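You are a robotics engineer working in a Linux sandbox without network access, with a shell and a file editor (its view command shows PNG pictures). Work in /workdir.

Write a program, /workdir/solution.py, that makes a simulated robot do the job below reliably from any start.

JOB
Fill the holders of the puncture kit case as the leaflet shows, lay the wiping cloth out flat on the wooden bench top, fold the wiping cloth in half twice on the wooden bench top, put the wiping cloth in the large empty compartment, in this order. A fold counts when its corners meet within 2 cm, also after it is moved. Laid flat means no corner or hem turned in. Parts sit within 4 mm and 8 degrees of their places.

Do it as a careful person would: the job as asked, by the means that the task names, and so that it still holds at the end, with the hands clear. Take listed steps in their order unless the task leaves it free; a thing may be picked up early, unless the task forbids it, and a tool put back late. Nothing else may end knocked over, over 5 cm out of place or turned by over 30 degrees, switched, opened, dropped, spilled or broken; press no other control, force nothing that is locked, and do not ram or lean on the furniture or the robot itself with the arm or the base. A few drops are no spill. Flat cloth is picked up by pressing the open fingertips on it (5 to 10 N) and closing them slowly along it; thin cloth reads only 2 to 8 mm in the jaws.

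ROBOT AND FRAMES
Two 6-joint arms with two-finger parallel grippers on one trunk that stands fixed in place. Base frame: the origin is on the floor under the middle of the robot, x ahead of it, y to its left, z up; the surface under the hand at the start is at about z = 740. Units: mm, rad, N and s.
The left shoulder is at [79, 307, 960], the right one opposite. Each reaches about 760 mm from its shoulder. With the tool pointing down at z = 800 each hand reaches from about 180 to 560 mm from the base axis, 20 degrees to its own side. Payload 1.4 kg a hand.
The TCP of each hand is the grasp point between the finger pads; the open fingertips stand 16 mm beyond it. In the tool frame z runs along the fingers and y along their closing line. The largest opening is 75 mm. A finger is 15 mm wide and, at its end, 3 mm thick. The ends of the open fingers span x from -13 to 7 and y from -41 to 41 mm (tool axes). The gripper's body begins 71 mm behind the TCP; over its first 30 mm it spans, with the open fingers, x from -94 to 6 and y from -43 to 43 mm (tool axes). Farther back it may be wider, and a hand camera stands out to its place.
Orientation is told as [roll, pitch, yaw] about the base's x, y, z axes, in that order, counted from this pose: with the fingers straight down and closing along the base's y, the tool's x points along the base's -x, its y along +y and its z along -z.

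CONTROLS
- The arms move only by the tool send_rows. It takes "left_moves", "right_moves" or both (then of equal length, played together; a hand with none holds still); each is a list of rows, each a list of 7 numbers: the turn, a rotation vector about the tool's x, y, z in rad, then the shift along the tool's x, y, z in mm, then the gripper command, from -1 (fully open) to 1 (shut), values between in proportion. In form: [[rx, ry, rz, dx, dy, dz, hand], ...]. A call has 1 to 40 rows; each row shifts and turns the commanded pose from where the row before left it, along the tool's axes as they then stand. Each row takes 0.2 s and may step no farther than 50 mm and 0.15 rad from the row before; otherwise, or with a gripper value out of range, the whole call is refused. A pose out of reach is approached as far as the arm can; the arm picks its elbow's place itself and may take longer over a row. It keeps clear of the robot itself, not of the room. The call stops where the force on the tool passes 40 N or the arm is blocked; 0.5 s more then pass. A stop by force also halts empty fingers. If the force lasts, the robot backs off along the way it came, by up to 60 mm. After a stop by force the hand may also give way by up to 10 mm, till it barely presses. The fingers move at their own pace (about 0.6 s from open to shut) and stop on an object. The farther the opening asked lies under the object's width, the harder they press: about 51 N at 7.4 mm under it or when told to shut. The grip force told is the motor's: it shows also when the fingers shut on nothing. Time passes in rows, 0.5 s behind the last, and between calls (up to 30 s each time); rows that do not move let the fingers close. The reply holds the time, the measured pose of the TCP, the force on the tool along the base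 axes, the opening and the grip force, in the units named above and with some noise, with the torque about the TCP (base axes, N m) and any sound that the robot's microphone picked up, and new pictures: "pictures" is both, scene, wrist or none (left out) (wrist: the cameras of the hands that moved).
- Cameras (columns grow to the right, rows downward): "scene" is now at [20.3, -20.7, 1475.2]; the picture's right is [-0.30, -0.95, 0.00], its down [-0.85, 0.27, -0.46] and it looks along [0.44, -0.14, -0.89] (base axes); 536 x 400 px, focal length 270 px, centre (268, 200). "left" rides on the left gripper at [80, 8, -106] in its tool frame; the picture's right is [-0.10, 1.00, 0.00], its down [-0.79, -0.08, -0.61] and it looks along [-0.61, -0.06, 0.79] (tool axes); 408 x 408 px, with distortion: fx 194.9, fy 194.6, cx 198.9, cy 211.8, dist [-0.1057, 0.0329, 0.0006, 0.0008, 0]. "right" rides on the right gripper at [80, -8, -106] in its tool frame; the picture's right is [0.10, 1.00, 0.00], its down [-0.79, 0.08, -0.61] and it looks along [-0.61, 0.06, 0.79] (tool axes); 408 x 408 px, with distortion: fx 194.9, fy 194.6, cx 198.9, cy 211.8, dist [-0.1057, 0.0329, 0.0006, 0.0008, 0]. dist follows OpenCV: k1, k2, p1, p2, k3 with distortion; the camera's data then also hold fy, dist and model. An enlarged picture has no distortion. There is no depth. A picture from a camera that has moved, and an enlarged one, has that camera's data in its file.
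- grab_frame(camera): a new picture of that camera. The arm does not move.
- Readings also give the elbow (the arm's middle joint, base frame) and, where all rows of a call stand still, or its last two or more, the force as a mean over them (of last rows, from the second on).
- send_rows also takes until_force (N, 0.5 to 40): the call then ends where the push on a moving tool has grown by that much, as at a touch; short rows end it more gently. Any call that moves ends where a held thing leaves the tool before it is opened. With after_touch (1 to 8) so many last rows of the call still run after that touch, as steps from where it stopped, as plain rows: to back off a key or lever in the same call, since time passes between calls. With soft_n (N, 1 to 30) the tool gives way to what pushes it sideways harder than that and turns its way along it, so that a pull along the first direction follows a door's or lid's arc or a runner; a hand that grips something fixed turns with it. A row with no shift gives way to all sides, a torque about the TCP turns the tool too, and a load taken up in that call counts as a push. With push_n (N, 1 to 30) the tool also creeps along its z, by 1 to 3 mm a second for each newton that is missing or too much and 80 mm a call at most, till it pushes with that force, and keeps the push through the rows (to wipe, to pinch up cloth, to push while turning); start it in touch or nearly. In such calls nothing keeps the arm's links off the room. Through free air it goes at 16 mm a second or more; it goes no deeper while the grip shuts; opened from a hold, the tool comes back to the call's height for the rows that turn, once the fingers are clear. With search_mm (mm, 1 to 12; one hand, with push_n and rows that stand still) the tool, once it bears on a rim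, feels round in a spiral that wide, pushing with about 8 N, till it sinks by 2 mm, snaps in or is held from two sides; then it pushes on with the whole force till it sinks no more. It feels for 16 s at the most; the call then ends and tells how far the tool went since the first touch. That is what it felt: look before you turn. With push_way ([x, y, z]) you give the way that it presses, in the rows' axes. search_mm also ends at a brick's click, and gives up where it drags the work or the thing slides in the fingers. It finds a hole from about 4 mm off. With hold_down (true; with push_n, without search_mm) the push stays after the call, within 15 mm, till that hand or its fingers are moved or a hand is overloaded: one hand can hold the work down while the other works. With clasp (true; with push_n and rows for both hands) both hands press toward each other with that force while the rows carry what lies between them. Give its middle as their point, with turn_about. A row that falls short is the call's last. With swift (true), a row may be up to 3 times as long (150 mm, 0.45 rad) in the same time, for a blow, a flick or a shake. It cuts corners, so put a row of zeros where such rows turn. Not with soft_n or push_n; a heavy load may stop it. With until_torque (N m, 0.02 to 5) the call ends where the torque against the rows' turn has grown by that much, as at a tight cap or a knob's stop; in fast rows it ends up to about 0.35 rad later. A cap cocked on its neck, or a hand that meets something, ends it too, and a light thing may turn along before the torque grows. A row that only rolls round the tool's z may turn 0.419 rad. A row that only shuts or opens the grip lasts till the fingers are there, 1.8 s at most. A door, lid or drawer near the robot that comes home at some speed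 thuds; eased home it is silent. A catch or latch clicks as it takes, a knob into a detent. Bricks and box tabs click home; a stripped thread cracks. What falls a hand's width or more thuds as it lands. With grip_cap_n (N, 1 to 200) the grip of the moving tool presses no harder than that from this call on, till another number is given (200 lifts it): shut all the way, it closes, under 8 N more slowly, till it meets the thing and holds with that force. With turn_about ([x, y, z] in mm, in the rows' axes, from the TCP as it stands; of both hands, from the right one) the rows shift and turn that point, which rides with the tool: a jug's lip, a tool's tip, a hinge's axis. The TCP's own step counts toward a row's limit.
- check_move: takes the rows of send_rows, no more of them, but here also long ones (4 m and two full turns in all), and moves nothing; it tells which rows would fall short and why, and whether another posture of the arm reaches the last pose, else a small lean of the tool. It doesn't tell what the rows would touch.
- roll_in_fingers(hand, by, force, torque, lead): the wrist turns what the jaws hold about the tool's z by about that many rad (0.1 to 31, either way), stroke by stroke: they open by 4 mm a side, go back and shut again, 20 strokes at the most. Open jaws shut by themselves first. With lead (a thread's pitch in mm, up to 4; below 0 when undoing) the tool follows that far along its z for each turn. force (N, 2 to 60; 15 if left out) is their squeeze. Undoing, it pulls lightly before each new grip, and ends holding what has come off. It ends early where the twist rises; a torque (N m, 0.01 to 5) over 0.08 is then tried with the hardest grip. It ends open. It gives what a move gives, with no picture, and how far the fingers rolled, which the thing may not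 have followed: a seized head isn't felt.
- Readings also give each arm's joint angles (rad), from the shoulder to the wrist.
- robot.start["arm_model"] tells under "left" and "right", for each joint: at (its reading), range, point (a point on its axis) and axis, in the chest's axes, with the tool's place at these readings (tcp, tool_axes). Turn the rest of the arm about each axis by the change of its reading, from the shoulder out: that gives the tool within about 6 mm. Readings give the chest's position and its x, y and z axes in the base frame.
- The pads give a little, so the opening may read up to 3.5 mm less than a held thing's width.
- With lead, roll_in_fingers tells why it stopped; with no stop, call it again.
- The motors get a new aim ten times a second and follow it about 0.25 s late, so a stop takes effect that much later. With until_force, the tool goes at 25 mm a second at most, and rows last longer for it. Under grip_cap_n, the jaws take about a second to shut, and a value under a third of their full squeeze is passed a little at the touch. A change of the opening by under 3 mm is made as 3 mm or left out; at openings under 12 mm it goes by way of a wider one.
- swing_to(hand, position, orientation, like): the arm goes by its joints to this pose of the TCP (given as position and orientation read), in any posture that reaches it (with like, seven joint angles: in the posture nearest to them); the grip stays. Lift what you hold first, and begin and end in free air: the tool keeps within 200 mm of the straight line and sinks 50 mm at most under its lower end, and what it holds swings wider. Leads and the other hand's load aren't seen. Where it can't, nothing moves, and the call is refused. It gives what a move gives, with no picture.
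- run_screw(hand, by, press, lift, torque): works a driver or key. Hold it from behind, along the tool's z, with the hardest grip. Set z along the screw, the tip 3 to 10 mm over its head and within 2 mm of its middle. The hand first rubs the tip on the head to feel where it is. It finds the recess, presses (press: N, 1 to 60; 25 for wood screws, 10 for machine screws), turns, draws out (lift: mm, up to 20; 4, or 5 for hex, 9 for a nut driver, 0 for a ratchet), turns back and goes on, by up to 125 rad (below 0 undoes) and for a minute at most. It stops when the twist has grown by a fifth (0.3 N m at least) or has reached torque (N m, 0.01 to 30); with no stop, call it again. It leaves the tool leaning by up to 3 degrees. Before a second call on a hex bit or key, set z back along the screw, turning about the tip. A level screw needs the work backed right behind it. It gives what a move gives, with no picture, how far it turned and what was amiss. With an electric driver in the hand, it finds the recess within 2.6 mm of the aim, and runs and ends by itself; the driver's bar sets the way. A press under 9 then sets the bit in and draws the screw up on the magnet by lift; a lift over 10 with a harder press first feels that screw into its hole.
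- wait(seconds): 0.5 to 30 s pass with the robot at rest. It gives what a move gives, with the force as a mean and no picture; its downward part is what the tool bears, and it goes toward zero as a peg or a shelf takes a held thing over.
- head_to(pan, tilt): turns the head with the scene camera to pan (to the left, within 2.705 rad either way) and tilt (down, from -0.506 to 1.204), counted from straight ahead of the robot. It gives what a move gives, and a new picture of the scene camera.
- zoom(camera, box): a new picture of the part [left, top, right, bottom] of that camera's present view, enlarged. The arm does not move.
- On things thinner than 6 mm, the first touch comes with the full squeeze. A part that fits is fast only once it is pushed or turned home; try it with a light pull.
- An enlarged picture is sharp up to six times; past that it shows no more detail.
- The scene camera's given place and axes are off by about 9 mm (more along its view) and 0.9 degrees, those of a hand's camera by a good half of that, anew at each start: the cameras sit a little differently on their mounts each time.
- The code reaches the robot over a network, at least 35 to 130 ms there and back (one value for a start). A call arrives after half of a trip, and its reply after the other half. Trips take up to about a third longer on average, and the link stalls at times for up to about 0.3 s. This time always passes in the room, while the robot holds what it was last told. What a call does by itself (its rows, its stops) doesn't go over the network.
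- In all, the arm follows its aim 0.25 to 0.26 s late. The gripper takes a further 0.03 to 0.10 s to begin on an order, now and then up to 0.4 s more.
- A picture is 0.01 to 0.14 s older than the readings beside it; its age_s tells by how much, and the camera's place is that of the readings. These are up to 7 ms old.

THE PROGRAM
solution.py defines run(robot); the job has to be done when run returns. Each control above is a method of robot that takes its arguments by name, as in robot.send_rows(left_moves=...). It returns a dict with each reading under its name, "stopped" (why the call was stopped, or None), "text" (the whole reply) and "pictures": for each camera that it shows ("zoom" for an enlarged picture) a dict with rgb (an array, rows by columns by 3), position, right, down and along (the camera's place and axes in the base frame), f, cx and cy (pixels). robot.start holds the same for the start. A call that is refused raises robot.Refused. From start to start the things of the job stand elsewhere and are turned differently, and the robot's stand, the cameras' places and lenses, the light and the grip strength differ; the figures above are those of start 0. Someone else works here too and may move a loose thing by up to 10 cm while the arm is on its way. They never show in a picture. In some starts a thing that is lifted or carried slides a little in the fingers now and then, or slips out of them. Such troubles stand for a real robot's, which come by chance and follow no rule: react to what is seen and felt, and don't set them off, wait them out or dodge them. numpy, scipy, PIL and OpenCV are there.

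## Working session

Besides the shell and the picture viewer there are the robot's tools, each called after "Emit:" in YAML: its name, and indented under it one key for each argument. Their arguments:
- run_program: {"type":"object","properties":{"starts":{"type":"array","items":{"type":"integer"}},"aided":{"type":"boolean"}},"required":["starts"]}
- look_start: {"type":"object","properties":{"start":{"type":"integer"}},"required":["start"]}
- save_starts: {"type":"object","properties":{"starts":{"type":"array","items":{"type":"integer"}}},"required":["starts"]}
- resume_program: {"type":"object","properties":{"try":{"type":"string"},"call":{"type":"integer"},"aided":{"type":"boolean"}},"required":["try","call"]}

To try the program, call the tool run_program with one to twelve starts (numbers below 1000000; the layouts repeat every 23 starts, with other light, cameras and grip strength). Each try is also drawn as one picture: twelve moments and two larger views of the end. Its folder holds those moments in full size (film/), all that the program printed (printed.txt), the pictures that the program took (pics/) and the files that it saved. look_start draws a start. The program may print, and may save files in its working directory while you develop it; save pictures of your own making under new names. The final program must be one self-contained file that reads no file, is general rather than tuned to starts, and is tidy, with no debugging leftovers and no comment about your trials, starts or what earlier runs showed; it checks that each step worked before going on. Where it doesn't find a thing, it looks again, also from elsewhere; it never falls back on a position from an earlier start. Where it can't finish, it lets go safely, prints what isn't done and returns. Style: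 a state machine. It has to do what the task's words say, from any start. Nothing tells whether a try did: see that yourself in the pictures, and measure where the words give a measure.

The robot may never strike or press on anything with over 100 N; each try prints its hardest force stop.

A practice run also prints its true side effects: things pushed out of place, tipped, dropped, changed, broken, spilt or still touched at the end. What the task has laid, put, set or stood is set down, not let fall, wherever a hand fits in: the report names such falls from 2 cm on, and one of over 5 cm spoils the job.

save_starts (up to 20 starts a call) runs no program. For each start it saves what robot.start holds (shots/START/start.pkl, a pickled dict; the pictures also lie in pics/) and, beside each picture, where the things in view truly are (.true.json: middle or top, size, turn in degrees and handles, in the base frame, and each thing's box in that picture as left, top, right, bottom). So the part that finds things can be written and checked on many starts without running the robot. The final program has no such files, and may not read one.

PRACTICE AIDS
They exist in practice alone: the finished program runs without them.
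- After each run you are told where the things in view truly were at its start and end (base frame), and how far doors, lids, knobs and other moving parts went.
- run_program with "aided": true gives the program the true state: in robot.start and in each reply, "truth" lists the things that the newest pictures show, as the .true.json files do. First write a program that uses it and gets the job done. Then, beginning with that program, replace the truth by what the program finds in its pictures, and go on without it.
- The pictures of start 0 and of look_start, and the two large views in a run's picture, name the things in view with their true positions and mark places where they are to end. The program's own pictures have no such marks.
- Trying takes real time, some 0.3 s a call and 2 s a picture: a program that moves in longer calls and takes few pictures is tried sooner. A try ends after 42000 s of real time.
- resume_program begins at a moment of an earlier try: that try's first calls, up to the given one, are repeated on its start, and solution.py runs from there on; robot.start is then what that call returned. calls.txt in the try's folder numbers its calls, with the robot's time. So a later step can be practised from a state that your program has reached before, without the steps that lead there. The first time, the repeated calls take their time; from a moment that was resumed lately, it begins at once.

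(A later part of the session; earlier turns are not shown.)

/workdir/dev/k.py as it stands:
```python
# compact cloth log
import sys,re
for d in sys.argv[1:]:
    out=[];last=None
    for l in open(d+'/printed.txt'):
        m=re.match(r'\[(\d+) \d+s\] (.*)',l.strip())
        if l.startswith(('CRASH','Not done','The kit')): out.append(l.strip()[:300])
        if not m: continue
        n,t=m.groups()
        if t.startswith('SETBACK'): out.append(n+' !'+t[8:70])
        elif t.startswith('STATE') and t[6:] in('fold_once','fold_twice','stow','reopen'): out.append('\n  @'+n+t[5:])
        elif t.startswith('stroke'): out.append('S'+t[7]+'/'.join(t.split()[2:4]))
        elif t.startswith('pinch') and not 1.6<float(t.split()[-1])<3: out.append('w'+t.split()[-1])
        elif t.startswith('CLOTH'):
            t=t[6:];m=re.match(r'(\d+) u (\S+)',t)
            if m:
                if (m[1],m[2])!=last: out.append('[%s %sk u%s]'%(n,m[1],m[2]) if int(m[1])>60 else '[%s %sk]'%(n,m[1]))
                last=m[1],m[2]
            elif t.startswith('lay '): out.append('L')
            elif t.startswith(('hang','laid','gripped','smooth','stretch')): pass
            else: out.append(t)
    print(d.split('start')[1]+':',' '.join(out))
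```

```bash
cd /workdir && wc -l src/*.py && cat src/85_clothhands.py src/87_clothwork.py
```

```text
   105 src/00_head.py
   140 src/10_arm.py
   214 src/20_view.py
   138 src/30_case.py
    42 src/35_board.py
   236 src/40_parts.py
   197 src/50_cloth.py
    69 src/55_layout.py
   132 src/60_calib.py
   260 src/70_rig.py
   117 src/80_job.py
   114 src/82_planner.py
   366 src/83_filler.py
   218 src/85_clothhands.py
   270 src/87_clothwork.py
   149 src/90_machine.py
  2767 total


Grip = namedtuple("Grip", "cost tool yaw tilt")


class ClothHands:
    """Pinches the cloth with one hand or both, carries it and lays it down."""
    PRESS = 8.5

    def __init__(self, rig):
        self.rig, self.grips, self.room = rig, {}, 12

    def holds(self, hand):
        return hand in self.grips and 1.0 < self.rig.width(hand) < 16

    # Postures

    def _reaches(self, hand, T):
        return reach_margin(hand, T) > -0.1 and self.rig.margin(hand, T, 15) > 0.08

    def _choices(self, options):
        """Choices of a grip for each hand with which the arms stay apart, the best first."""
        for grips in sorted(product(*options.values()), key=lambda grips: sum(grip.cost for grip in grips)):
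            choice = dict(zip(options, grips))
            tools = [choice[hand].tool for hand in HANDS if hand in choice]
            readings = map(self.rig.calibration.reading_for, HANDS, tools)
            if len(tools) == 1 or arms_gap(*tools) > self.room and arms_gap(*readings) > self.room + 2:
                yield choice

    def _upright(self, hand, place, yaw):
        """Postures with both fingertips on the bench, the least tilted first."""
        for tilt in sorted(np.arange(-0.48, 0.81, 0.08), key=abs):
            T = tips_pose(place, yaw, tilt)
            if self._reaches(hand, T) and self._reaches(hand, shifted(T, EZ * 30)):
                yield Grip(3 * tilt ** 2 + 0.1 * abs(wrap(yaw - bearing(hand, place))), T, yaw, tilt)

    def _pinching(self, hand, place, across, freedom, skew):
        for off, flip in product(np.unique(np.linspace(-freedom, freedom, 7)), (-1, 1)):
            yaw = wrap(heading(across) + off + flip * np.pi / 2)
            for grip in self._upright(hand, place, yaw + skew):
                yield grip._replace(cost=grip.cost + abs(off), yaw=yaw)

    def _holding(self, hand, grip, place, turn, lean):
        """Postures with the fingertips at a place; they cost the more, the farther they are from the lean asked for."""
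        yaw = grip.yaw + turn
        best_tilt, best_sway = grip.tilt + lean @ level(yaw), lean @ level(yaw + np.pi / 2)
        tilts = best_tilt + np.arange(-0.3, 0.9, 0.1)
        for tilt in tilts[(tilts > -0.52) & (tilts < min(0.8 + (place[2] - BENCH_Z) / 200, 1.2))]:
            for sway in sorted(np.arange(-1.0, 1.05, 0.1), key=lambda sway: abs(sway - best_sway)):
                T = tips_pose(place, yaw, tilt, sway)
                if self._reaches(hand, T) and over_bench(T) > 6:
                    yield Grip(2 * (tilt - best_tilt) ** 2 + (sway - best_sway) ** 2, T, yaw, tilt)
                    break

    def _station(self, grips, places, turn=0.0, lean=0 * EZ):
        return next(self._choices({hand: list(self._holding(hand, grips[hand], place, turn, lean))
                                   for hand, place in places.items()}), None)

    def plan(self, places, across, freedom=0.0, stations=(), skews=(0.0, 0.0)):
        """The best grips at places that close about along a direction and can be taken through stations, or None.

        Where the cloth lies askew, so does the grip, and it is turned straight on the way to the first station.
        """
        options = {hand: list(self._pinching(hand, places[hand], across, freedom, skew)) for hand, skew in zip(places, skews)}
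        for self.room in (40, 12):
            tried = Counter()
            for grips in self._choices(options):
                facing = tuple(level(grip.yaw) @ np.cross(EZ, across) > 0 for grip in grips.values())
                tried[facing] += 1
                if tried[facing] in (1, 4, 12) and all(self._station(grips, *station) for station in stations):
                    return grips
        return None

    def _track(self, paths, off):
        """Postures for as much of their paths as the fingertips can follow on the bench; two hands lean apart."""
        track = []
        for places in zip(*paths.values()):
            options = {}
            for hand, place in zip(paths, places):
                grip = Grip(0, None, bearing(hand, paths[hand][0]) + off * SIDE[hand], 0)
                options[hand] = (islice(self._upright(hand, place, grip.yaw), 1) if len(paths) == 1
                                 else self._holding(hand, grip, place, 0, -EY * SIDE[hand] * 0.45))
            track.append(next(self._choices(options), None))
            if track[-1] is None:
                return track[:-1]
        return track

    # Moves

    def hover(self, cloth, grips, opening, sight):
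        """Bring the open fingers over their grips; gives these as the hands' own cameras place them."""
        rig = self.rig
        if grips is None:
            raise Setback("the cloth is out of reach")
        rig.jaws.update(dict.fromkeys(grips, opening))
        rise = max(28, *(BENCH_Z + 140 - apply(grip.tool, CAMERA)[2] for grip in grips.values()))
        self._approach({hand: shifted(grip.tool, EZ * rise) for hand, grip in grips.items()})
        sighted = {}
        for hand, grip in grips.items():
            shift = cloth.shift_in(rig.look(hand), at_height(apply(grip.tool, TIPS), cloth.grid[0, 0, 2]), sight)
            if shift is None:
                raise Setback("the cloth is not where it was seen")
            sighted[hand] = grip._replace(tool=shifted(grip.tool, shift))
        return sighted

    def _press(self, tools, force):
        """Set the fingertips straight down at poses and press; gives the poses that the hands then aim at."""
        rig = self.rig
        rig.go({hand: [shifted(T, EZ * 9)] for hand, T in tools.items()}, 70)
        for hand, T in tools.items():
            rig.ease(hand, shifted(T, EZ * 7), 1.5)
        aims = {hand: pressing(hand, T, force) for hand, T in tools.items()}
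        rig.go({hand: [shifted(rig.aimed(hand), -EZ * 11)] * 2 + [T] for hand, T in aims.items()}, 50, rest=1, loaded=True)
        for hand in tools: trace_hand(rig, hand, tools[hand])
        return aims

    def stroke(self, cloth, *paths, sight=150):
        """Draw the cloth along one path or two under the fingertips, which leaves no crease in it; False if out of reach."""
        self.room = 20
        track = max((self._track(dict(zip(hands, paths)), off)
                     for hands in combinations(HANDS, len(paths)) for off in np.arange(-0.75, 0.8, 0.25)),
                    key=lambda track: len(track) - max((grip.cost for step in track for grip in step.values()), default=0) / 3)
        if len(track) < 2:
            return False
        hands = self._press({hand: grip.tool for hand, grip in self.hover(cloth, track[0], 20 if len(paths) == 1 else 3, sight).items()}, 4.5)
        trace("stroke", "both" if len(hands) > 1 else list(hands)[0], len(track), len(paths[0]))
        self.rig.move({hand: [pressing(hand, step[hand].tool, 4.5) for step in track[1:]] for hand in hands}, 70, rest=1, loaded=True)
        for hand in hands: trace_hand(self.rig, hand)
        self.rig.move({hand: [shifted(self.rig.at(hand), EZ * rise) for rise in (3, 25)] for hand in hands}, 70)
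        return True

    def pinch(self, cloth, grips, sight=70, press=PRESS, toward=0 * EZ):
        """Press the fingers on the cloth, shut them and lift them a little.

        Where layers must not shift, the fingers shut toward the one that pins them down. Fingers that stay
        empty try again, harder and farther that way; gives by how much they were moved.
        """
        rig, way = self.rig, toward * 18
        for force, deeper in ((press, 0), (1.6 * press, 13)):
            tools = {hand: shifted(grip.tool, toward * deeper) for hand, grip in self.hover(cloth, grips, 40.0, sight).items()}
            aims = self._press(tools, force)
            rig.work_jaws(0.0, {hand: shifted(T, way) for hand, T in aims.items()}, grip_cap_n=200)
            rig.move({hand: [shifted(T, way + EZ * 8)] for hand, T in tools.items()}, 70)
            self.grips.update(grips)
            for hand in tools: trace("pinch", hand, grips[hand].yaw, grips[hand].tilt, rig.width(hand))
            grips = {hand: grip for hand, grip in grips.items() if not self.holds(hand)}
            if not grips:
                return toward * deeper
        raise Setback("the fingers did not get hold of the cloth")

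    def take_edge(self, cloth, hand, place, inward, stations):
        """Take a folded edge with all its layers: one finger pins them at a place, and the other, a little lower,
        closes in from outside."""
        grips = self.plan({hand: place - inward * 18}, inward, 0.0, stations)
        for grip in list((grips or {}).values()):
            sway = 0.05 * inward @ level(grip.yaw + np.pi / 2)
            grips[hand] = grip._replace(tool=tips_pose(place - inward * 18, grip.yaw, grip.tilt, sway))
        return self.pinch(cloth, grips, 150, 4.0, inward)

    def _approach(self, targets):
        """Bring hands to poses; two come in from the sides."""
        middle = np.mean([T[:3, 3] for T in targets.values()], 0)
        for hand, T in targets.items():
            out = (T[:3, 3] - middle) * [1, 1, 0]
            self.rig.travel(hand, self._aside(hand, T, unit(out) * max(130 - np.linalg.norm(out), 0)), BENCH_Z + 90)
        self.rig.move({hand: [T] for hand, T in targets.items()}, rest=1)

    def _aside(self, hand, T, way):
        return self.rig.raised(hand, shifted(T, way), T[2, 3] + 25)

    def carry(self, stations, speed=100.0):
        """Take the held places through stations: a point for each hand, how far the hands have turned, and which
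        way and how far the fingers lean."""
        choices = [self._station(self.grips, *station) for station in stations]
        if None in choices:
            raise Setback("the cloth cannot be taken there")
        while choices:
            paths = {hand: [choice[hand].tool for choice in choices] for hand in self.grips}
            stopped = self.rig.move(paths, speed, loaded=len(paths) > 1)
            if not all(self.holds(hand) for hand in paths):
                raise Setback("the cloth slipped from the fingers")
            choices = choices[self.rig.passed(paths):] if stopped else []

    def set_down(self, toward):
        """Lower whatever is still held, drawing it out toward a place, and let go."""
        empty = [hand for hand in self.grips if not self.holds(hand)]
        for hand in empty:
            del self.grips[hand]
            self.rig.set_jaws(hand, 44.0)
            self.rig.park(hand)
        tips = {hand: apply(self.rig.at(hand), TIPS) for hand in self.grips}
        if tips:
            way = toward - np.mean(list(tips.values()), 0)
            for share in np.array([1, 0.5, 0]) * min(-way[2] / 120, 1):
                station = {hand: at_height(tip + way * share, BENCH_Z + 10) for hand, tip in tips.items()}, 0.0
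                if self._station(self.grips, *station):
                    self.carry([station])
                    break
            self.let_go(0 * way)

    def let_go(self, onward, opening=44.0, smooth=False, hands=HANDS):
        """Open the fingers and rise. To smooth the pinched place out, upright fingers press on it as they open."""
        rig = self.rig
        tools = {hand: rig.at(hand) for hand in hands if self.grips.pop(hand, None)}
        starts, ends, aims = dict(tools), {}, {}
        for hand, T in tools.items():
            if smooth and abs(T[2, 1]) < 0.15:
                T = shifted(T, EZ * (BENCH_Z + 2 + 5.5 * abs(T[2, 0]) - apply(T, TIPS)[2]))
                ends[hand] = shifted(T, onward * opening / 2)
                starts[hand], aims[hand] = (pressing(hand, held, 6.0) for held in (T, ends[hand]))
            else:
                aims[hand] = ends[hand] = shifted(T, onward * 8 + EZ * abs(T[2, 1]) * opening / 2)
        rig.move({hand: [T] for hand, T in starts.items()}, 50, loaded=True)
        rig.work_jaws(opening, aims)
        for hand in tools: trace_hand(rig, hand)
        middle = np.mean([T[:3, 3] for T in ends.values()], 0)
        rig.move({hand: [T, shifted(T, EZ * 22), self._aside(hand, shifted(T, EZ * 22), unit(T[:3, 3] - middle) * 60)]
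                  for hand, T in ends.items()}, 80)


class ClothWork:
    """Spreads, folds and stows the cloth, on the free strip of bench beside the parts board."""

    def __init__(self, rig, board):
        self.rig, self.hands, self.board = rig, ClothHands(rig), board
        self.y = min(0.0, apply(board, rectangle(BOARD_HALF))[:, 1].min() - CLOTH_SIDE / 2 - 35)
        self.begin(0)

    def begin(self, sense):
        """Start over. The cloth is best laid out from its near hem, or with a sense of -1 from its far one."""
        self.lays = self.stretches = self.strokes = self.pulls = 0
        self.sense = sense
        self.crease = -EY  # which way the second crease faces

    def point(self, x, aside, height):
        return np.array([x, self.y + aside, BENCH_Z + height])

    def look(self):
        self.rig.park(*HANDS)
        for pan, tilt in HEAD_POSES:
            covered = spot_cloth(self.rig.turn_head(pan, tilt))
            if covered is not None:
                cloth = ClothMap(self.rig.zoom_on(covered[::5], 75), covered.mean(0))
                if cloth.area > 8000:
                    trace_cloth(cloth)
                    return cloth
        raise Setback("the cloth was not found")

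    def off_board(self, points):
        """How far points are from the parts board."""
        return outside(self.board, BOARD_HALF, points).min()

    # Spreading

    def spread(self):
        """One step toward a flat cloth; True once it is flat."""
        cloth = self.look()
        if cloth.unevenness < 1.25 + 0.2 * self.strokes + 0.08 * self.lays and self.off_board(cloth.outline) > 0:
            return True
        opened = cloth.area / CLOTH_SIDE ** 2
        hems = sorted((hem for hem in cloth.hems() if hem.flaws < 4.5),
                      key=lambda hem: hem.flaws + (0.15 + 0.4 * self.sense) * hem.outward[0] + 1.5 * hem.outward[1] ** 4)[:3]
        trace("hems", [(round(h.flaws, 1), round(h.outward[0], 1)) for h in hems])
        if not (self._drag(cloth) or opened < 0.9 and self._fetch(cloth) or opened > 0.66 and self._stretch(cloth)
                or opened > 0.75 and self._smooth(cloth)
                or any(self._lay(cloth, hem, 19 if hem.flaws < 1.4 else 45) for hem in hems)):
            self._pull(cloth)
        return False

    def _fetch(self, cloth):
        """Draw the cloth toward the robot by the middle of its near side."""
        side = cloth.side_facing(-EX)
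        start = at_height(cloth.hold_near(side.middle, side.outward, 24, 20), BENCH_Z)
        return start[0] > 340 and self.hands.stroke(cloth, np.linspace(start, self.point(265, -20, 0), 6))

    def _stretch(self, cloth):
        """Draw the left and the right side apart where a pleat between them is deepest; False if there is none."""
        left, right = cloth.side_facing(EY).points[::-1], cloth.side_facing(-EY).points
        options = []
        for shares in ((0.88, 0.88), (0.55, 0.88), (0.88, 0.55), (0.5, 0.5), (0.12, 0.12)):
            a, b = (at_height(cloth.hold_near(side[int(share * len(side))], EX, 0, 20), BENCH_Z)
                    for side, share in zip((left, right), shares))
            lack = np.hypot(CLOTH_SIDE - 40, CLOTH_SIDE * (shares[0] - shares[1])) - np.linalg.norm(a - b)
            leftward = np.clip(self.y + 110 - a[1], 0, lack)
            options.append((lack, [a, a + unit(a - b) * (leftward + 6)], [b, b + unit(b - a) * (lack - leftward + 6)]))
        trace("CLOTH stretch", [int(p[0]) for p in options])
        self.stretches += 1
        return self.stretches < 6 and any(self.hands.stroke(cloth, *paths) for lack, *paths
                                          in sorted(options, key=itemgetter(0), reverse=True) if 12 < lack < 100)

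    def _smooth(self, cloth):
        """Draw the cloth away from its most uneven side, which then trails flat."""
        def roughness(k):
            before, side, after = (cloth.sides[(k + step) % 4] for step in (-1, 0, 1))
            drawn_in = CLOTH_SIDE - min(before.length, after.length)
            return side.sag + drawn_in + 10 * self.sense * side.outward[0] - 6 * side.turns.sum()

        side = cloth.sides[max(range(4), key=roughness) - 2]
        way = side.outward * min(75, self.off_board(side.points + side.outward * 75) + 70)
        way[0] = max(way[0], min(205 - cloth.outline[:, 0].min(), 0))
        start = side.middle - side.outward * 35
        trace("CLOTH smooth", way)
        self.strokes += 1
        return self.strokes < 4 and self.hands.stroke(cloth, [start, start + way])

    def _drag(self, cloth):
        """Slide the heap sideways past the board by its near right corner, so that the near hem trails straight behind it."""
        inner = cloth.points[(cloth.depth[cloth.mask] > 24) & (outside(self.board, BOARD_HALF, cloth.points) > 30)]
        beyond = apply(self.board, rectangle(BOARD_HALF))[:, 0].max() + 75
        if not len(inner) or cloth.outline[:, 1].max() < self.y + 175 or cloth.outline[:, 0].min() < beyond - 150:
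            return False
        start = at_height(inner[(inner @ level(-0.7 * np.pi)).argmax()], BENCH_Z)
        path = np.linspace(start, self.point(min(start[0], 580), -135, 0), 9)
        path[2:, 0] = np.maximum(path[2:, 0], min(beyond, start[0] + 80))
        return start[1] > path[-1, 1] + 30 and self.hands.stroke(cloth, path, sight=70)

    def _pull(self, cloth):
        """Drag the cloth by one corner, so that a hem trails straight behind it."""
        way = level(np.pi * (0.25 if self.sense < 0 and self.pulls % 2 == 0 else -0.75))
        self.sense, self.strokes, self.pulls = 0, 0, self.pulls + 1
        for corner in sorted(cloth.corners, key=lambda k: -cloth.outline[k] @ way - 25 * min(cloth.turns[k], 1.4)):
            tip = cloth.outline[corner]
            outward = unit(tip - cloth.points[np.linalg.norm(cloth.points - tip, axis=1) < 45].mean(0))
            place = cloth.hold_near(tip, outward, 24)
            place[2] += (BOARD_TOP - BENCH_Z) * (self.off_board(place) < 12)
            plans = []
            for hand in HANDS:
                trail = self._trailing(hand, place)
                grips = self.hands.plan({hand: place}, outward, 1.2, trail)
                if grips:
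                    plans.append((grips[hand].cost + trail[-1][0][hand][1] / 100, grips, trail))
            if plans:
                _, grips, trail = min(plans, key=itemgetter(0))
                self.hands.pinch(cloth, grips)
                self.hands.carry(trail)
                self.hands.let_go(-EY, smooth=True)
                return
        raise Setback("no corner of the cloth is within reach")

    def _trailing(self, hand, start):
        """Stations that draw the cloth out behind a corner; where there is no run-up, it is first lifted back."""
        goal = self.point(370, -125, 0)
        goal[1] = max(goal[1], ARM_BASE[hand][1] - 540)
        path = [start + (goal - start) * share + EZ * height for share, height in ((0.15, 45), (0.5, 45), (1, 20), (1, 8))]
        if np.linalg.norm(goal - start) < 200:
            path[:1] = [goal + [40, 100, 200], goal + [60, 270, 280], goal + [40, 200, 120]]
        return [({hand: point}, 0.0) for point in path]

    def _lay(self, cloth, hem, inset):
        """Hang the cloth up by the ends of a hem and draw it out over the bench, if the hands can do that."""
        places, skews, span = {}, [], min(len(hem.points) + 20, CLOTH_SIDE)
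        for hand in HANDS:
            corner, skew = hem.end_for(hand)
            outward = rot(EZ * skew) @ hem.outward
            places[hand] = cloth.hold_near(corner + rot(EZ * skew) @ unit(hem.middle - corner) * inset, outward, 32, 19)
            span -= abs(np.cross(places[hand] - corner, outward)[2]) + 2
            skews.append(skew)
        sense, apart = np.sign(hem.outward[0]), places["left"] - places["right"]
        trace("CLOTH lay", skews, span, np.linalg.norm(apart), hem.flaws)
        stations = self._draping(places, np.cross(unit(apart), EZ) * sense,
                                 CLOTH_SIDE - 42, self.point(400 + 120 * sense, 0, 0), EX * sense,
                                 np.linalg.norm(apart) - span, 60, ((18, 24), (0, 6)))
        if self.off_board(list(places.values())) < 30 or np.linalg.norm(places["left"] - places["right"]) < 120:
            return False
        grips = self.hands.plan(places, hem.outward, 0.0, [stations[2], stations[-2]], skews)
        if grips:
            self.lays, self.stretches, self.strokes, self.sense = self.lays + 1, 3, 0, sense
            self.hands.pinch(cloth, grips)
            self._drape(stations)
            self.hands.let_go(EX * sense, smooth=True)
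        return bool(grips)

    @staticmethod
    def _draping(places, facing, length, end, onward, slack=2, slide=55, ending=((0, 8),)):
        """Stations that hang so long a cloth up from some places, turn it to face onward, and draw it out to an end."""
        start, turn = np.mean(list(places.values()), 0), wrap(heading(onward) - heading(facing))
        top = end - onward * (length + slide) + EZ * (length + 30)
        rising = [(start + EZ * length * 0.5, 0), (at_height((2 * start + top) / 3, top[2]), turn / 3), (top, turn)]
        slope = [(-length * rest - slide * lag, length * rest + 8) for rest, lag in ((1, 0.85), (0.85, 0.4), (0.5, 0.15), (0.15, 0))]
        sinking = [(end + onward * ahead + EZ * height, turn) for ahead, height in (*slope, *ending)]
        offsets = {hand: place - start - unit(place - start) * slack / 2 for hand, place in places.items()}
        return [({hand: middle + rot(EZ * turned) @ offset for hand, offset in offsets.items()}, turned)
                for middle, turned in rising + sinking]

    def _drape(self, stations):
        self.hands.carry(stations[:3])
        self.rig.robot.wait(seconds=1.0)
        trace_hang(self.rig)
        self.hands.carry(stations[3:])

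    # Folding

    def fold_once(self):
        """Lift the cloth by the line that halves it, so that its halves hang together, and lay it down crease first."""
        cloth, length = self.look(), CLOTH_SIDE / 2 - 18
        right, left = cloth.box.reshape(2, 2, 3).mean(1)
        along = unit(left - right)
        facing = np.cross(EZ, along)
        places = {"left": cloth.halfway(left - along * 15, facing) - facing * 1.5, "right": cloth.halfway(right + along * 15, facing)}
        stations = self._draping(places, facing, length, self.point(378, -20, 0), -EX)
        stations[-4:] = [(*station, EX * lean) for station, lean in zip(stations[-4:], (0.27, 0.63, 0.9, 0.9))]
        self.hands.pinch(cloth, self.hands.plan(places, facing, 0.0, stations[2::5]), 180)
        self._drape(stations)
        tc(self.rig, "laid")
        self.hands.let_go(-EX, 20, hands=["left"])
        self.rig.park("left")
        places, turn, _ = stations[-1]
        self.hands.carry([({"right": at_height(places["right"], BENCH_Z + 5)}, turn, -EX * 0.25)])
        self.hands.let_go(0 * EX, 16)

    def fold_twice(self):
        """Take one end of the crease, where both layers are joined, and swing it round onto the other end."""
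        cloth, hand = self.look(), "right"
        right, left = cloth.box[[0, 3]]
        along = unit(left - right)
        inward = np.cross(along, EZ)
        start, end = right + along * 22 + inward * 18, left - along * 19 + inward * 11 + EZ * 10
        start, end = [start, end] + self.hands.take_edge(cloth, hand, start, inward, self._swinging(hand, start, end)[3::3])
        self.hands.carry(self._swinging(hand, start, end)[:6], 80)
        self.rig.robot.wait(seconds=0.5)
        trace_wide(self.rig, hand)
        shift = cloth.shift_in(self.rig.look(hand), left, 55)
        self.hands.carry(self._swinging(hand, start, end + (0 if shift is None else shift))[6:], 60)
        trace_views(self.rig, "down")
        self.hands.let_go(-inward, 20)

    @staticmethod
    def _swinging(hand, start, end):
        """Stations on a half circle that leans over the cloth's open side, so that the free corners trail into place."""
        stations = []
        for turn, rise, slack, sway in ((0, 0.26, 0, 0), (0.17, 0.6, 8, 0), (0.8, 0.84, 14, 0), (1.57, 0.84, 15, 0), (2.1, 0.77, 13, 0.2),
                                        (2.53, 0.6, 9, 0.4), (2.83, 0.4, 5, 0.6), (3.02, 0.2, 2, 0.8), (3.1, 0.1, 0, 0.9), (np.pi, 0.02, 0, 0.9)):
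            outward = level(heading(start - end) + turn)
            way = (outward * np.cos(rise) + EZ * np.sin(rise)) * (np.linalg.norm(end - start) / 2 - slack)
            stations.append(({hand: (start + end) / 2 + way}, turn, outward * rise + np.cross(outward, EZ) * sway))
        return stations

    # Stowing

    def stow(self):
        """Draw the folded cloth by its closed corner over the case's wall and into the compartment."""
        cloth, hand, case = self.look(), "right", self.rig.calibration.case()
        crease = cloth.side_facing(self.crease)
        facing = unit(crease.outward - crease.along)
        held = cloth.box[(cloth.box @ facing).argmax()] - facing * 34
        diagonal = heading(case[:3, 0] * np.sign(case[0, 0])) - 0.75 * np.pi
        end = apply(case, [COMPARTMENT_X, 0, CASE_FLOOR]) + level(diagonal) * V.get("end3", 72)
        stations = self._towing(hand, held, facing, end, diagonal)
        self.hands.take_edge(cloth, hand, held, -crease.outward, stations)
        try:
            self.hands.carry(stations, 80)
        finally:
            closing = self.rig.at(hand)[:3, 1]
            self.crease = closing * np.sign(closing @ crease.outward)
        self.hands.let_go(0 * EX, 30)

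    @staticmethod
    def _towing(hand, start, facing, end, diagonal):
        """Stations on a curve over the wall. The hand turns as the trailing cloth does, and at last onto the diagonal."""
        way = level(diagonal + 0.5) * min(np.linalg.norm(end - start) / 2, 200)
        gate, bend = end - way, end - 1.3 * way
        path = [(1 - t) ** 2 * start + 2 * t * (1 - t) * bend + t ** 2 * gate for t in np.linspace(0, 1, 61)]
        path += list(np.linspace(gate, end, 61)[1:])
        tail, stations = start - facing * 125, []
        for step, point in enumerate(path):
            tail = point - unit(point - tail) * 125
            yaw = np.interp(step, (85, 120), (heading(point - tail), diagonal - V.get("lag3", 0.1)))
            height = np.interp(step, (0, 40, 60, 100, 120), (12, 25, 50, 45, 8))
            stations.append(({hand: point + EZ * height}, wrap(yaw - heading(facing))))
        return stations[10::10]

    def settle(self, view, case):
        """Whether a view shows the cloth within the compartment's walls; if it is only partly there, it is drawn in."""
        frame = case @ pose(np.eye(3), [COMPARTMENT_X, 0, CASE_FLOOR])
        cloth = ClothMap(view, frame[:3, 3], 220, frame[2, 3] + 5)
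        points = apply(inverse(frame), cloth.points) * [1, 1, 0]
        inside = np.abs(points).max(1) < 70
        if cloth.area < 8000 or inside.sum() < 1500:
            raise Setback("the cloth is not in the compartment")
        trace_cloth(cloth)
        trace("CLOTH in", "%d" % np.abs(points).max(), "%d %d" % tuple((points.min(0) + points.max(0))[:2] / 2), cloth.folds)
        if np.abs(points).max() < COMPARTMENT_HALF - 3:
            return True
        way = -(points.min(0) + points.max(0)) / 2
        options = points[inside & (cloth.depth[cloth.mask] > 12)]
        start = options[np.linalg.norm(options + way / 2, axis=1).argmin()]
        self.hands.stroke(cloth, apply(frame, [start, np.clip(start + way + unit(way) * 4, -65, 65)]), sight=110)
        return False
```

```bash
cd /workdir && cat src/90_machine.py src/80_job.py && python3 dev/k.py runs/092_start{46,49,61,62} | grep -A3 "stow" | cut -c1-900
```

```text
class Job:
    """The state machine. A state is a method that does a step, checks it and gives the next state, or None at the end."""
    STEPS = ("filling the holders", "laying the cloth flat", "the first fold", "the second fold", "stowing the cloth")
    SETBACKS = 12  # that a state may have
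    VISITS = {"spread": 40, "reopen": 3, "fold_twice": 12, "stow": 12, "settle": 8, "survey": 70}

    def __init__(self, robot):
        self.rig = Rig(robot)
        self.bench = Bench(self.rig)
        self.filler = Filler(self.rig, self.bench)
        self.cloth = None
        self.home = None  # of the case, while it is slid away from there
        self.uncalibrated = list(HANDS)
        self.done = 0  # of the steps
        self.visits, self.setbacks = Counter(), Counter()

    def run(self, state=None):
        state = state or self.find_case
        while state is not None and self._within_patience(state.__name__):
            trace_state(self, state)
            self.visits[state.__name__] += 1
            try:
                state = state()
            except (Setback, self.rig.robot.Refused) as setback:
                trace("SETBACK", setback)
                self.setbacks[state.__name__] += 1
                self._let_go()
                state = {self.calibrate: self.find_case, self.pick: self.survey, self.place: self.survey,
                         self.fold_once: self.spread, self.fold_twice: self.inspect, self.stow: self.settle,
                         self.settle: self.inspect}.get(state, state)
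        self._let_go(*HANDS)
        trace_end(self)
        self._report()

    def _within_patience(self, name):
        return self.setbacks[name] <= self.SETBACKS and self.visits[name] < self.VISITS.get(name, np.inf)

    def _let_go(self, *parked):
        """Set down whatever is held, and park some hands."""
        for _ in range(3):
            with suppress(Setback, self.rig.robot.Refused):
                self.filler.put_back()
                if self.cloth:
                    self.cloth.hands.set_down(self.cloth.point(370, -100, 0))
                self.rig.park(*parked)
                return

    def _report(self):
        undone = list(self.STEPS[self.done:])
        if self.done and self.filler.empty():
            undone.insert(0, self.STEPS[0])
        if self.home is not None:
            undone.append("sliding the case back to its place")
        print("Not done: " + "; ".join(undone) + "." if undone else "The kit is packed.")

    def _slide(self, goal):
        if self.home is None:
            self.home = self.rig.calibration.case()[:3, 3]
        self.bench.slide_case(goal)

    # The states

    def find_case(self):
        self.rig.park(*HANDS)
        self.bench.find_case()
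        self.bench.sight_case("scene", self.bench.view_holders())
        return self.calibrate

    def calibrate(self):
        while self.uncalibrated:
            self.bench.calibrate(self.uncalibrated[0])
            self.rig.park(self.uncalibrated.pop(0))
        return self.survey

    def survey(self):
        """See which holders are filled: before each part, before the cloth, and at the very end."""
        self.filler.survey()
        if not self.filler.choose():
            self.done = max(self.done, 1)
            return self.make_room if self.done == 1 else None if self.home is None else self.restore
        case = self.rig.calibration.case()
        lack = 265 - apply(case, [[RING_X, y, 0] for y, _ in RINGS])[:, 0].min()
        if lack > 35:  # the holders are too close to the robot for a hand to get at them
            self._slide(case[:3, 3] + EX * lack)
            return self.survey
        return self.pick

    def pick(self):
        self.filler.pick()
        return self.place

    def place(self):
        self.filler.place()
        return self.survey

    def make_room(self):
        """Slide the case out of the only part of the bench that both hands reach."""
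        self.cloth = ClothWork(self.rig, self.filler.layout.board)
        self._slide([400, self.cloth.y - 380 - 150 * abs(self.rig.calibration.case()[1, 0])])
        return self.spread

    def spread(self):
        self.done = 2 if self.cloth.spread() else 1
        return self.fold_once if self.done == 2 else self.spread

    def fold_once(self):
        self.cloth.fold_once()
        return self.inspect

    def fold_twice(self):
        self.cloth.fold_twice()
        return self.inspect

    def inspect(self):
        """See whether the cloth has the folds that it should have by now."""
        folds = self.cloth.look().folds
        if not folds or folds + 2 < self.done:
            return self.reopen
        self.done = folds + 2
        return self.fold_twice if folds == 1 else self.stow

    def reopen(self):
        self.done = 1
        self.cloth.begin(-1)
        return self.spread

    def stow(self):
        self.cloth.stow()
        return self.settle

    def settle(self):
        """See that the cloth lies within the compartment."""
        view = self.bench.view_from_above("right", COMPARTMENT_X)
        case = self.bench.sight_case("right", view)
        if not self.cloth.settle(view, self.rig.calibration.case() if case is None else case):
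            return self.settle
        self.done = 5
        return self.restore

    def restore(self):
        self.bench.slide_case(self.home)
        self.home = None
        return self.survey


def run(robot):
    Job(robot).run()

# ----------------------------------------------------------------------------- the job

HEAD_POSES = ((0.0, 1.1), (-0.4, 1.0), (0.4, 1.0))


class Bench:
    """Finds the case with the scene camera and calibrates the arms on it."""

    def __init__(self, rig):
        self.rig, self.calibration = rig, rig.calibration

    def find_case(self):
        """Search the bench for the case and measure its pose anew."""
        for pan, tilt in HEAD_POSES:
            rough = spot_case(self.rig.turn_head(pan, tilt))
            if rough is None:
                continue
            view = self.rig.zoom_on(apply(rough, CASE_SHELL), 25)
            fits = [fit_case(view, stepped(rough, [0, 0, flip, 0, 0, 0]), (20, 12, 8, 6)) for flip in (0, np.pi)]
            T, info, share = fit_case_widely(view, max(fits, key=lambda fit: fit[2])[0], 0.01)
            trace("find_case", [f[2] for f in fits], share)
            if share > 0.3:
                self.calibration.move_case(T)
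                if self.calibration.see_case("scene", view, T, info):
                    return
        raise Setback("the case was not found")

    def check_case(self):
        """Make sure that the case is where it was, or find it."""
        if self.sight_case("scene", self.rig.zoom_on(apply(self.calibration.case(), CASE_SHELL), 25), 0.005) is None:
            self.find_case()

    def view_holders(self):
        return self.rig.zoom_on(apply(self.calibration.case(), [-95, 0, 0]), 120)

    def sight_case(self, camera, view, turn=0.02, least=0.26):
        """Fit the case in a view and learn from it; gives its pose there, or None."""
        T, info, share = fit_case_widely(view, self.calibration.case(), turn)
        ok = share > least and self.calibration.see_case(camera, view, T, info)
        trace("sight", camera, share, self.calibration.surprise, step_between(self.calibration.case(), T) * [57, 57, 57, 1, 1, 1])
        return T if ok else None

    def calibrate(self, hand):
        """Look at the case from poses spread over the hand's work space."""
        rig, views, learnt = self.rig, [], 0
        rig.jaws[hand] = 75.0
        for target in self._viewpoints(hand):
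            rig.travel(hand, target, 850.0, 240.0, rest=1)
            views.append(rig.look(hand))
            learnt += self.sight_case(hand, views[-1], 0.08, 0.5) is not None
        tips = find_fingertips(views, self.calibration.mounts[hand], rig.width(hand))
        trace("mount before", self.calibration.state[Calibration.ARM[hand]][12:18])
        if learnt < 4 or tips is None or not self.calibration.see_fingertips(hand, views[0], tips, rig.width(hand)):
            raise Setback(f"the {hand} arm could not be calibrated")
        trace("mount after", self.calibration.state[Calibration.ARM[hand]], self.calibration.surprise)

    def _viewpoints(self, hand, x=SLOT_X):
        holders = apply(self.calibration.case(), [x, 0, 0])
        toward = bearing(hand, holders)
        wishes = [(0.0, 0.0, 930, 30), (0.9, 0.0, 880, 60), (1.5, 0.3, 860, 20), (0.3, 0.45, 870, 150),
                  (0.0, -0.2, 850, -40), (-0.7, 0.1, 870, 110), (-1.4, 0.25, 870, 40)]
        for roll, tilt, z, back in wishes:
            for retreat in np.arange(0, 1.01, 0.05):
                yaw = toward + roll * (1 - 0.8 * retreat)
                point = holders - rot(EZ * yaw) @ EX * back - rot(EZ * toward) @ EX * 300 * retreat
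                T = tool_pose([max(point[0], 270), point[1], z], yaw, tilt + 0.5 * retreat, toward)
                if self.rig.margin(hand, T) > 0.08:
                    yield T
                    break

    def slide_case(self, goal):
        """Push the case over the bench by a side wall, until its middle is at a place."""
        rig, hand = self.rig, "right"
        for _ in range(4):
            case = self.calibration.case()
            way = at_height(goal, BENCH_Z) - case[:3, 3]
            if np.linalg.norm(way) < 20:
                return
            grip = self._wall_grip(hand, case, way)
            rig.jaws[hand] = 18.0
            rig.travel(hand, shifted(grip, EZ * 45), 850.0, rest=1)
            seen = self.sight_case(hand, rig.look(hand))
            if seen is None:
                self.refind_case(hand)
                continue
            grip = seen @ inverse(case) @ grip
            rig.go({hand: [grip]}, 70)
            rig.set_jaws(hand, 0.0, grip_cap_n=200)
            start = rig.at(hand)
            rig.move({hand: [shifted(grip, way + unit(way) * 8)]}, 80, loaded=True)
            trace("slid", rig.width(hand), rig.force(hand))
            moved = rig.at(hand)[:3, 3] - start[:3, 3]
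            rig.work_jaws(18.0, {hand: rig.at(hand)})
            self.calibration.move_case(shifted(case, moved))
            self.refind_case(hand)
        raise Setback("the case did not slide into place")

    def _wall_grip(self, hand, case, way):
        yaw = heading(case[:3, 0] * np.sign(case[0, 0]))
        for tilt in np.arange(0.0, 0.72, 0.06):
            for side in (-1, 1):
                grip = tool_pose(apply(case, [-22, 98 * side, 23]), yaw, tilt)
                if min(self.rig.margin(hand, shifted(grip, d), 15) for d in (EZ * 45, way)) > 0.12:
                    return grip
        raise Setback("the case is out of reach")

    def view_from_above(self, hand, x):
        """A hand's view of the case, from over a place on its long axis."""
        self.rig.travel(hand, next(self._viewpoints(hand, x)), 850.0, rest=1)
        return self.rig.look(hand)

    def refind_case(self, hand):
        """Measure the case's pose from above with a hand, or else search for it."""
        if self.sight_case(hand, self.view_from_above(hand, 0), 0.06) is None:
            self.rig.park(*HANDS)
            self.check_case()
  @603 stow gap 10 1 1 3|-3 0 8|3 -3 10|0 1 1 w8.7 [622 18k] gap 11 0 3 7|-4 0 13|3 -5 13|0 2 5 o151 t21 in 93 -4 10 0 Sr2/2 [635 18k] gap 11 0 3 7|-3 0 13|4 -5 13|0 2 5 o163 t24 in 93 -5 10 0 Sr2/2 [648 18k] gap 12 0 3 7|-3 0 13|4 -6 13|0 2 5 o151 t20 in 93 -5 10 0 Sr2/2 [662 18k] gap 12 0 3 7|-3 0 13|4 -6 13|0 2 5 o157 t20 in 93 -5 10 0 Sr2/2 [677 18k] gap 11 -1 3 7|-4 0 13|4 -6 13|0 2 5 o158 t19 in 93 -4 10 0 Sr2/2 [690 17k] gap 11 -1 3 7|-4 0 13|4 -6 13|0 2 5 o154 t29 in 93 -5 9 0 Sr2/2 [705 18k] gap 14 -1 4 7|-4 1 13|6 -7 13|0 3 5 o147 t25 in 93 -5 9 0 Sr2/2 [722 18k] gap 13 -1 4 7|-5 1 13|6 -7 13|-1 2 5 o158 t22 in 93 -4 9 0 Sr2/2 [737 16k] gap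 13 -1 3 7|-4 0 13|5 -6 13|-1 2 5 Not done: stowing the cloth; sliding the case back to its place.
49: 190 !the gas cartridge is not where it was seen [382 23k] Sl9/9 [396 46k] Sr6/6 [411 58k] Sb2/2 [431 74k u0.9] 
  @431 fold_once [469 38k] pairs -3 -5 -6|0 -4 -4 o5 t141 
  @469 fold_twice pairs -3 -5 -6|0 -4 -4 down gap 7 2 1 3|-3 1 5|-2 -1 6|2 -2 1 [496 19k] gap 7 2 1 3|-3 1 5|-2 -1 6|2 -2 1 o144 t6 
  @496 stow gap 7 2 1 3|-3 1 5|-2 -1 6|2 -2 1 w3.3 [516 18k] gap 15 5 6 7|-5 -4 9|-4 -6 10|5 3 5 o145 t22 in 94 -14 0 0 Sr2/2 [528 18k] gap 16 5 7 7|-5 -4 9|-4 -7 10|5 4 5 o149 t15 in 94 -12 0 0 Sr2/2 [543 18k] gap 16 5 7 7|-5 -4 9|-4 -7 11|5 4 5 o143 t27 in 89 -7 0 0 [604 19k] The kit is packed.
61: [422 25k] Sl6/9 [439 49k] Sr9/9 [453 49k] Sr6/6 [467 59k] Sb2/2 [488 68k u3.3] Sb2/2 [509 75k u1.3] Sr2/2 [523 75k u1.4] 
  @523 fold_once [526 75k u1.3] [561 39k] pairs 5 -8 -2|-2 0 -4 o4 t143 
  @561 fold_twice pairs 5 -8 -2|-2 0 -4 down gap 18 -2 0 2|-1 -2 12|6 3 17|-3 -2 1 [590 20k] gap 18 -3 1 2|0 -2 12|5 2 17|-2 -2 1 o143 t7 
  @590 stow gap 18 -3 1 2|0 -2 12|5 2 17|-2 -2 1 w7.6 [610 18k] gap 17 0 5 7|-5 0 17|4 -10 12|0 5 5 o150 t8 in 94 -12 12 2 Sr2/2 [625 18k] gap 17 0 5 7|-5 -1 17|4 -10 12|0 5 5 o143 t31 in 94 -14 12 0 Sr2/2 [640 18k] gap 17 0 5 7|-5 -1 17|4 -10 13|0 5 5 o143 t24 in 94 -14 12 0 Sr2/2 gap 17 1 5 7|-5 -1 17|4 -10 13|0 5 5 o142 t29 in 94 -14 12 0 Sr2/2 gap 16 1 6 7|-5 -1 17|4 -9 13|1 5 5 o143 t25 in 94 -14 12 0 Sr2/2 gap 18 0 6 7|-5 0 17|5 -11 12|0 5 5 o142 t29 in 94 -14 11 0 Sr2/2 gap 20 0 7 7|-6 0 17|5 -12 11|0 6 5 o143 t30 in 94 -15 11 0 Sr2/2 [705 18k] gap 20 0 6 7|-6 0 17|6 -12 11|0 5 5 o142 t25 in 94 -14 11 0 Sr2/2 [721 19k] gap 19 0 6 7|-5 1 17|5 -12 11|0 6 5 Not done: stowing the cloth; sliding the case back to its place.
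62: 94 !there is no way to grip the tyre lever [393 26k] Sl8/9 [407 48k] Sr9/9 [421 50k] Sr6/6 [435 68k u3.5] Sb2/2 [456 74k u0.7] 
  @456 fold_once [493 38k] pairs -2 -6 -2|-3 -5 -3 o4 t145 
  @493 fold_twice pairs -2 -6 -2|-3 -5 -3 w0.0 w3.3 down gap 12 0 1 3|-2 4 10|2 0 10|-1 -5 1 [530 19k] gap 12 0 2 3|-2 4 11|5 -1 10|-3 -4 1 o147 t5 
  @530 stow gap 12 0 2 3|-2 4 11|5 -1 10|-3 -4 1 w7.8 [549 19k] gap 17 0 5 8|-5 -1 20|7 -7 9|-1 2 5 o148 t9 in 93 -12 12 2 Sr2/2 gap 17 0 5 8|-5 -1 20|7 -7 9|-1 2 5 o140 t19 in 93 -13 10 0 Sr2/2 gap 17 0 5 8|-5 -1 20|7 -6 9|-1 1 5 o140 t14 in 93 -13 11 0 Sr2/2 gap 17 -1 5 8|-5 -1 20|7 -6 9|-2 1 5 o139 t17 in 93 -14 10 0 Sr2/2 gap 17 -1 5 8|-5 -1 20|7 -6 9|-2 1 5 o140 t16 in 93 -13 11 0 Sr2/2 gap 17 -1 5 8|-5 -1 20|7 -6 9|-2 1 5 o139 t16 in 93 -13 10 0 Sr2/2 gap 17 -1 5 8|-5 0 20|7 -6 9|-2 2 5 o139 t17 in 93 -13 11 0 Sr2/2 gap 17 -1 5 8|-5 0 20|7 -6 9|-2 2 5 o140 t16 in 93 -13 11 0 Sr2/2 [653 20k] gap 17 -1 5 8|-5 0 20|7 -6 9|-1 2 5 Not done: stowing the cloth; sliding the case back to its place.
```

```bash
cd /workdir && python3 dev/k.py runs/092_start{47,48,55,66} | grep -E "^[0-9]+:|stow" | cut -c1-1500; ls runs/092_start48 | head -50
```

```text
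47: 110 !the tyre lever does not sit in its holder 162 !the tyre lever does not sit in its holder 563 !the case is not where it was seen 591 !the case is not where it was seen [682 25k] Sl7/9 [696 51k] Sr9/9 [710 58k] Sr6/6 [727 59k] Sb2/2 [747 72k u2.2] Sb2/2 [768 75k u1.2] 
  @833 stow gap 27 7 -1 3|-18 2 13|4 1 15|6 -2 1 w8.2 [854 20k] gap 30 5 8 7|-16 -12 17|6 -4 19|5 7 5 o136 t17 in 88 9 -12 0 874 !the case was not found 886 !the case was not found 898 !the case was not found 910 !the case was not found 922 !the case was not found 934 !the case was not found 946 !the case was not found 958 !the case was not found 970 !the case was not found 982 !the case was not found 994 !the case was not found 1006 !the case was not found 1018 !the case was not found [1021 19k] gap 30 5 8 7|-16 -12 17|7 -4 19|5 7 5 Not done: sliding the case back to its place.
48: 171 !the gas cartridge is not where it was seen 392 !the case is not where it was seen 420 !the case is not where it was seen 455 !the case is not where it was seen 485 !the case is not where it was seen 514 !the case is not where it was seen 545 !the case is not where it was seen 572 !the case is not where it was seen 598 !the case is not where it was seen 652 !the glue bottle does not sit in its holder 659 !there is no way to grip the glue bottle 674 !there is no way to grip the glue bottle 690 !there is no way to grip the glue bottle 706 !there is no way to grip the glue bottle 722 !there is no way to grip the glue bottle 738 !there is no way to grip the glue bottle 754 !there is no way to grip the glue bottle 770 !there is no way to grip the glue bottle 786 !there is no way to grip the glue bottle 802 !there is no way to grip the glue bottle 818 !there is no way to grip the glue bottle 834 !there is no way to grip the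 glue bottle CRASH IndexError('tuple index out of range') [('run', 2895), ('run', 2652), ('trace_end', 2863), ('trace_cloth', 2809), ('unevenness', 1032), ('__get__', 1025), ('sides', 1021), ('__get__', 1025), ('outline', 965)]
55: 50 !the tyre lever is not where it was seen 366 !the spoke key is not where it was seen 428 !the spoke key does not sit in its holder 538 !the spoke key was not gripped 551 !the spoke key is not where it was seen 563 !there is no way to grip the spoke key 583 !the spoke key is not where it was seen 658 !there is no way to grip the spoke key 679 !the spoke key is not where it was seen 699 !the spoke key is not where it was seen 717 !there is no way to grip the spoke key 737 !the spoke key is not where it was seen 1226 !there is no way to grip the spoke key 1246 !the spoke key is not where it was seen CRASH IndexError('tuple index out of range') [('run', 2895), ('run', 2652), ('trace_end', 2863), ('trace_cloth', 2809), ('unevenness', 1032), ('__get__', 1025), ('sides', 1021), ('__get__', 1025), ('outline', 965)]
66: 144 !the tyre lever is not where it was seen 153 !the tyre lever is not where it was seen 172 !the tyre lever is not where it was seen 191 !the tyre lever is not where it was seen 210 !the tyre lever is not where it was seen 229 !the tyre lever is not where it was seen 248 !the tyre lever is not where it was seen 267 !the tyre lever is not where it was seen 286 !the tyre lever is not where it was seen 305 !the tyre lever is not where it was seen [605 22k] Sr9/9 [620 45k] Sr6/6 [634 56k] Sb2/2 [658 68k u3.8] Sb2/2 [678 74k u0.7] 
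  @1159 reopen Sr6/6 [1176 37k] L w4.4 w3.0 [1205 35k] L w4.5 [1234 32k] L [1263 35k] Sr6/6 [1277 40k] L w3.2 [1306 37k] Sr6/6 [1320 42k] L w3.8 [1351 35k] Sr6/6 [1365 41k] L w3.6 [1394 36k] Sr6/6 [1409 40k] L w7.3 [1438 37k] Sr6/6 [1452 41k] L w9.4 [1480 64k u3.3] Sr6/6 [1494 0k] Not done: laying the cloth flat; the first fold; the second fold; stowing the cloth; sliding the case back to its place.
0003_jfind_case.pkl
0009_jcalibrate.pkl
0039_jsurvey.pkl
0045_case.pkl
0063_jsurvey.pkl
0071_case.pkl
0075_look.pkl
0077_look.pkl
0086_hold.pkl
0090_case.pkl
0090_hold.pkl
0114_case.pkl
0114_check.pkl
0114_jsurvey.pkl
0121_case.pkl
0121_check.pkl
0123_look.pkl
0125_look.pkl
0134_hold.pkl
0138_case.pkl
0138_hold.pkl
0162_case.pkl
0162_check.pkl
0162_jsurvey.pkl
0169_case.pkl
0169_check.pkl
0171_jsurvey.pkl
0171_look.pkl
0178_case.pkl
0178_check.pkl
0180_look.pkl
0191_hold.pkl
0195_case.pkl
0195_hold.pkl
0219_case.pkl
0219_check.pkl
0219_jsurvey.pkl
0226_case.pkl
0226_check.pkl
0228_look.pkl
0245_hold.pkl
0249_case.pkl
0249_hold.pkl
0272_case.pkl
0272_check.pkl
0272_jsurvey.pkl
0279_case.pkl
0279_check.pkl
0281_look.pkl
0290_hold.pkl
```

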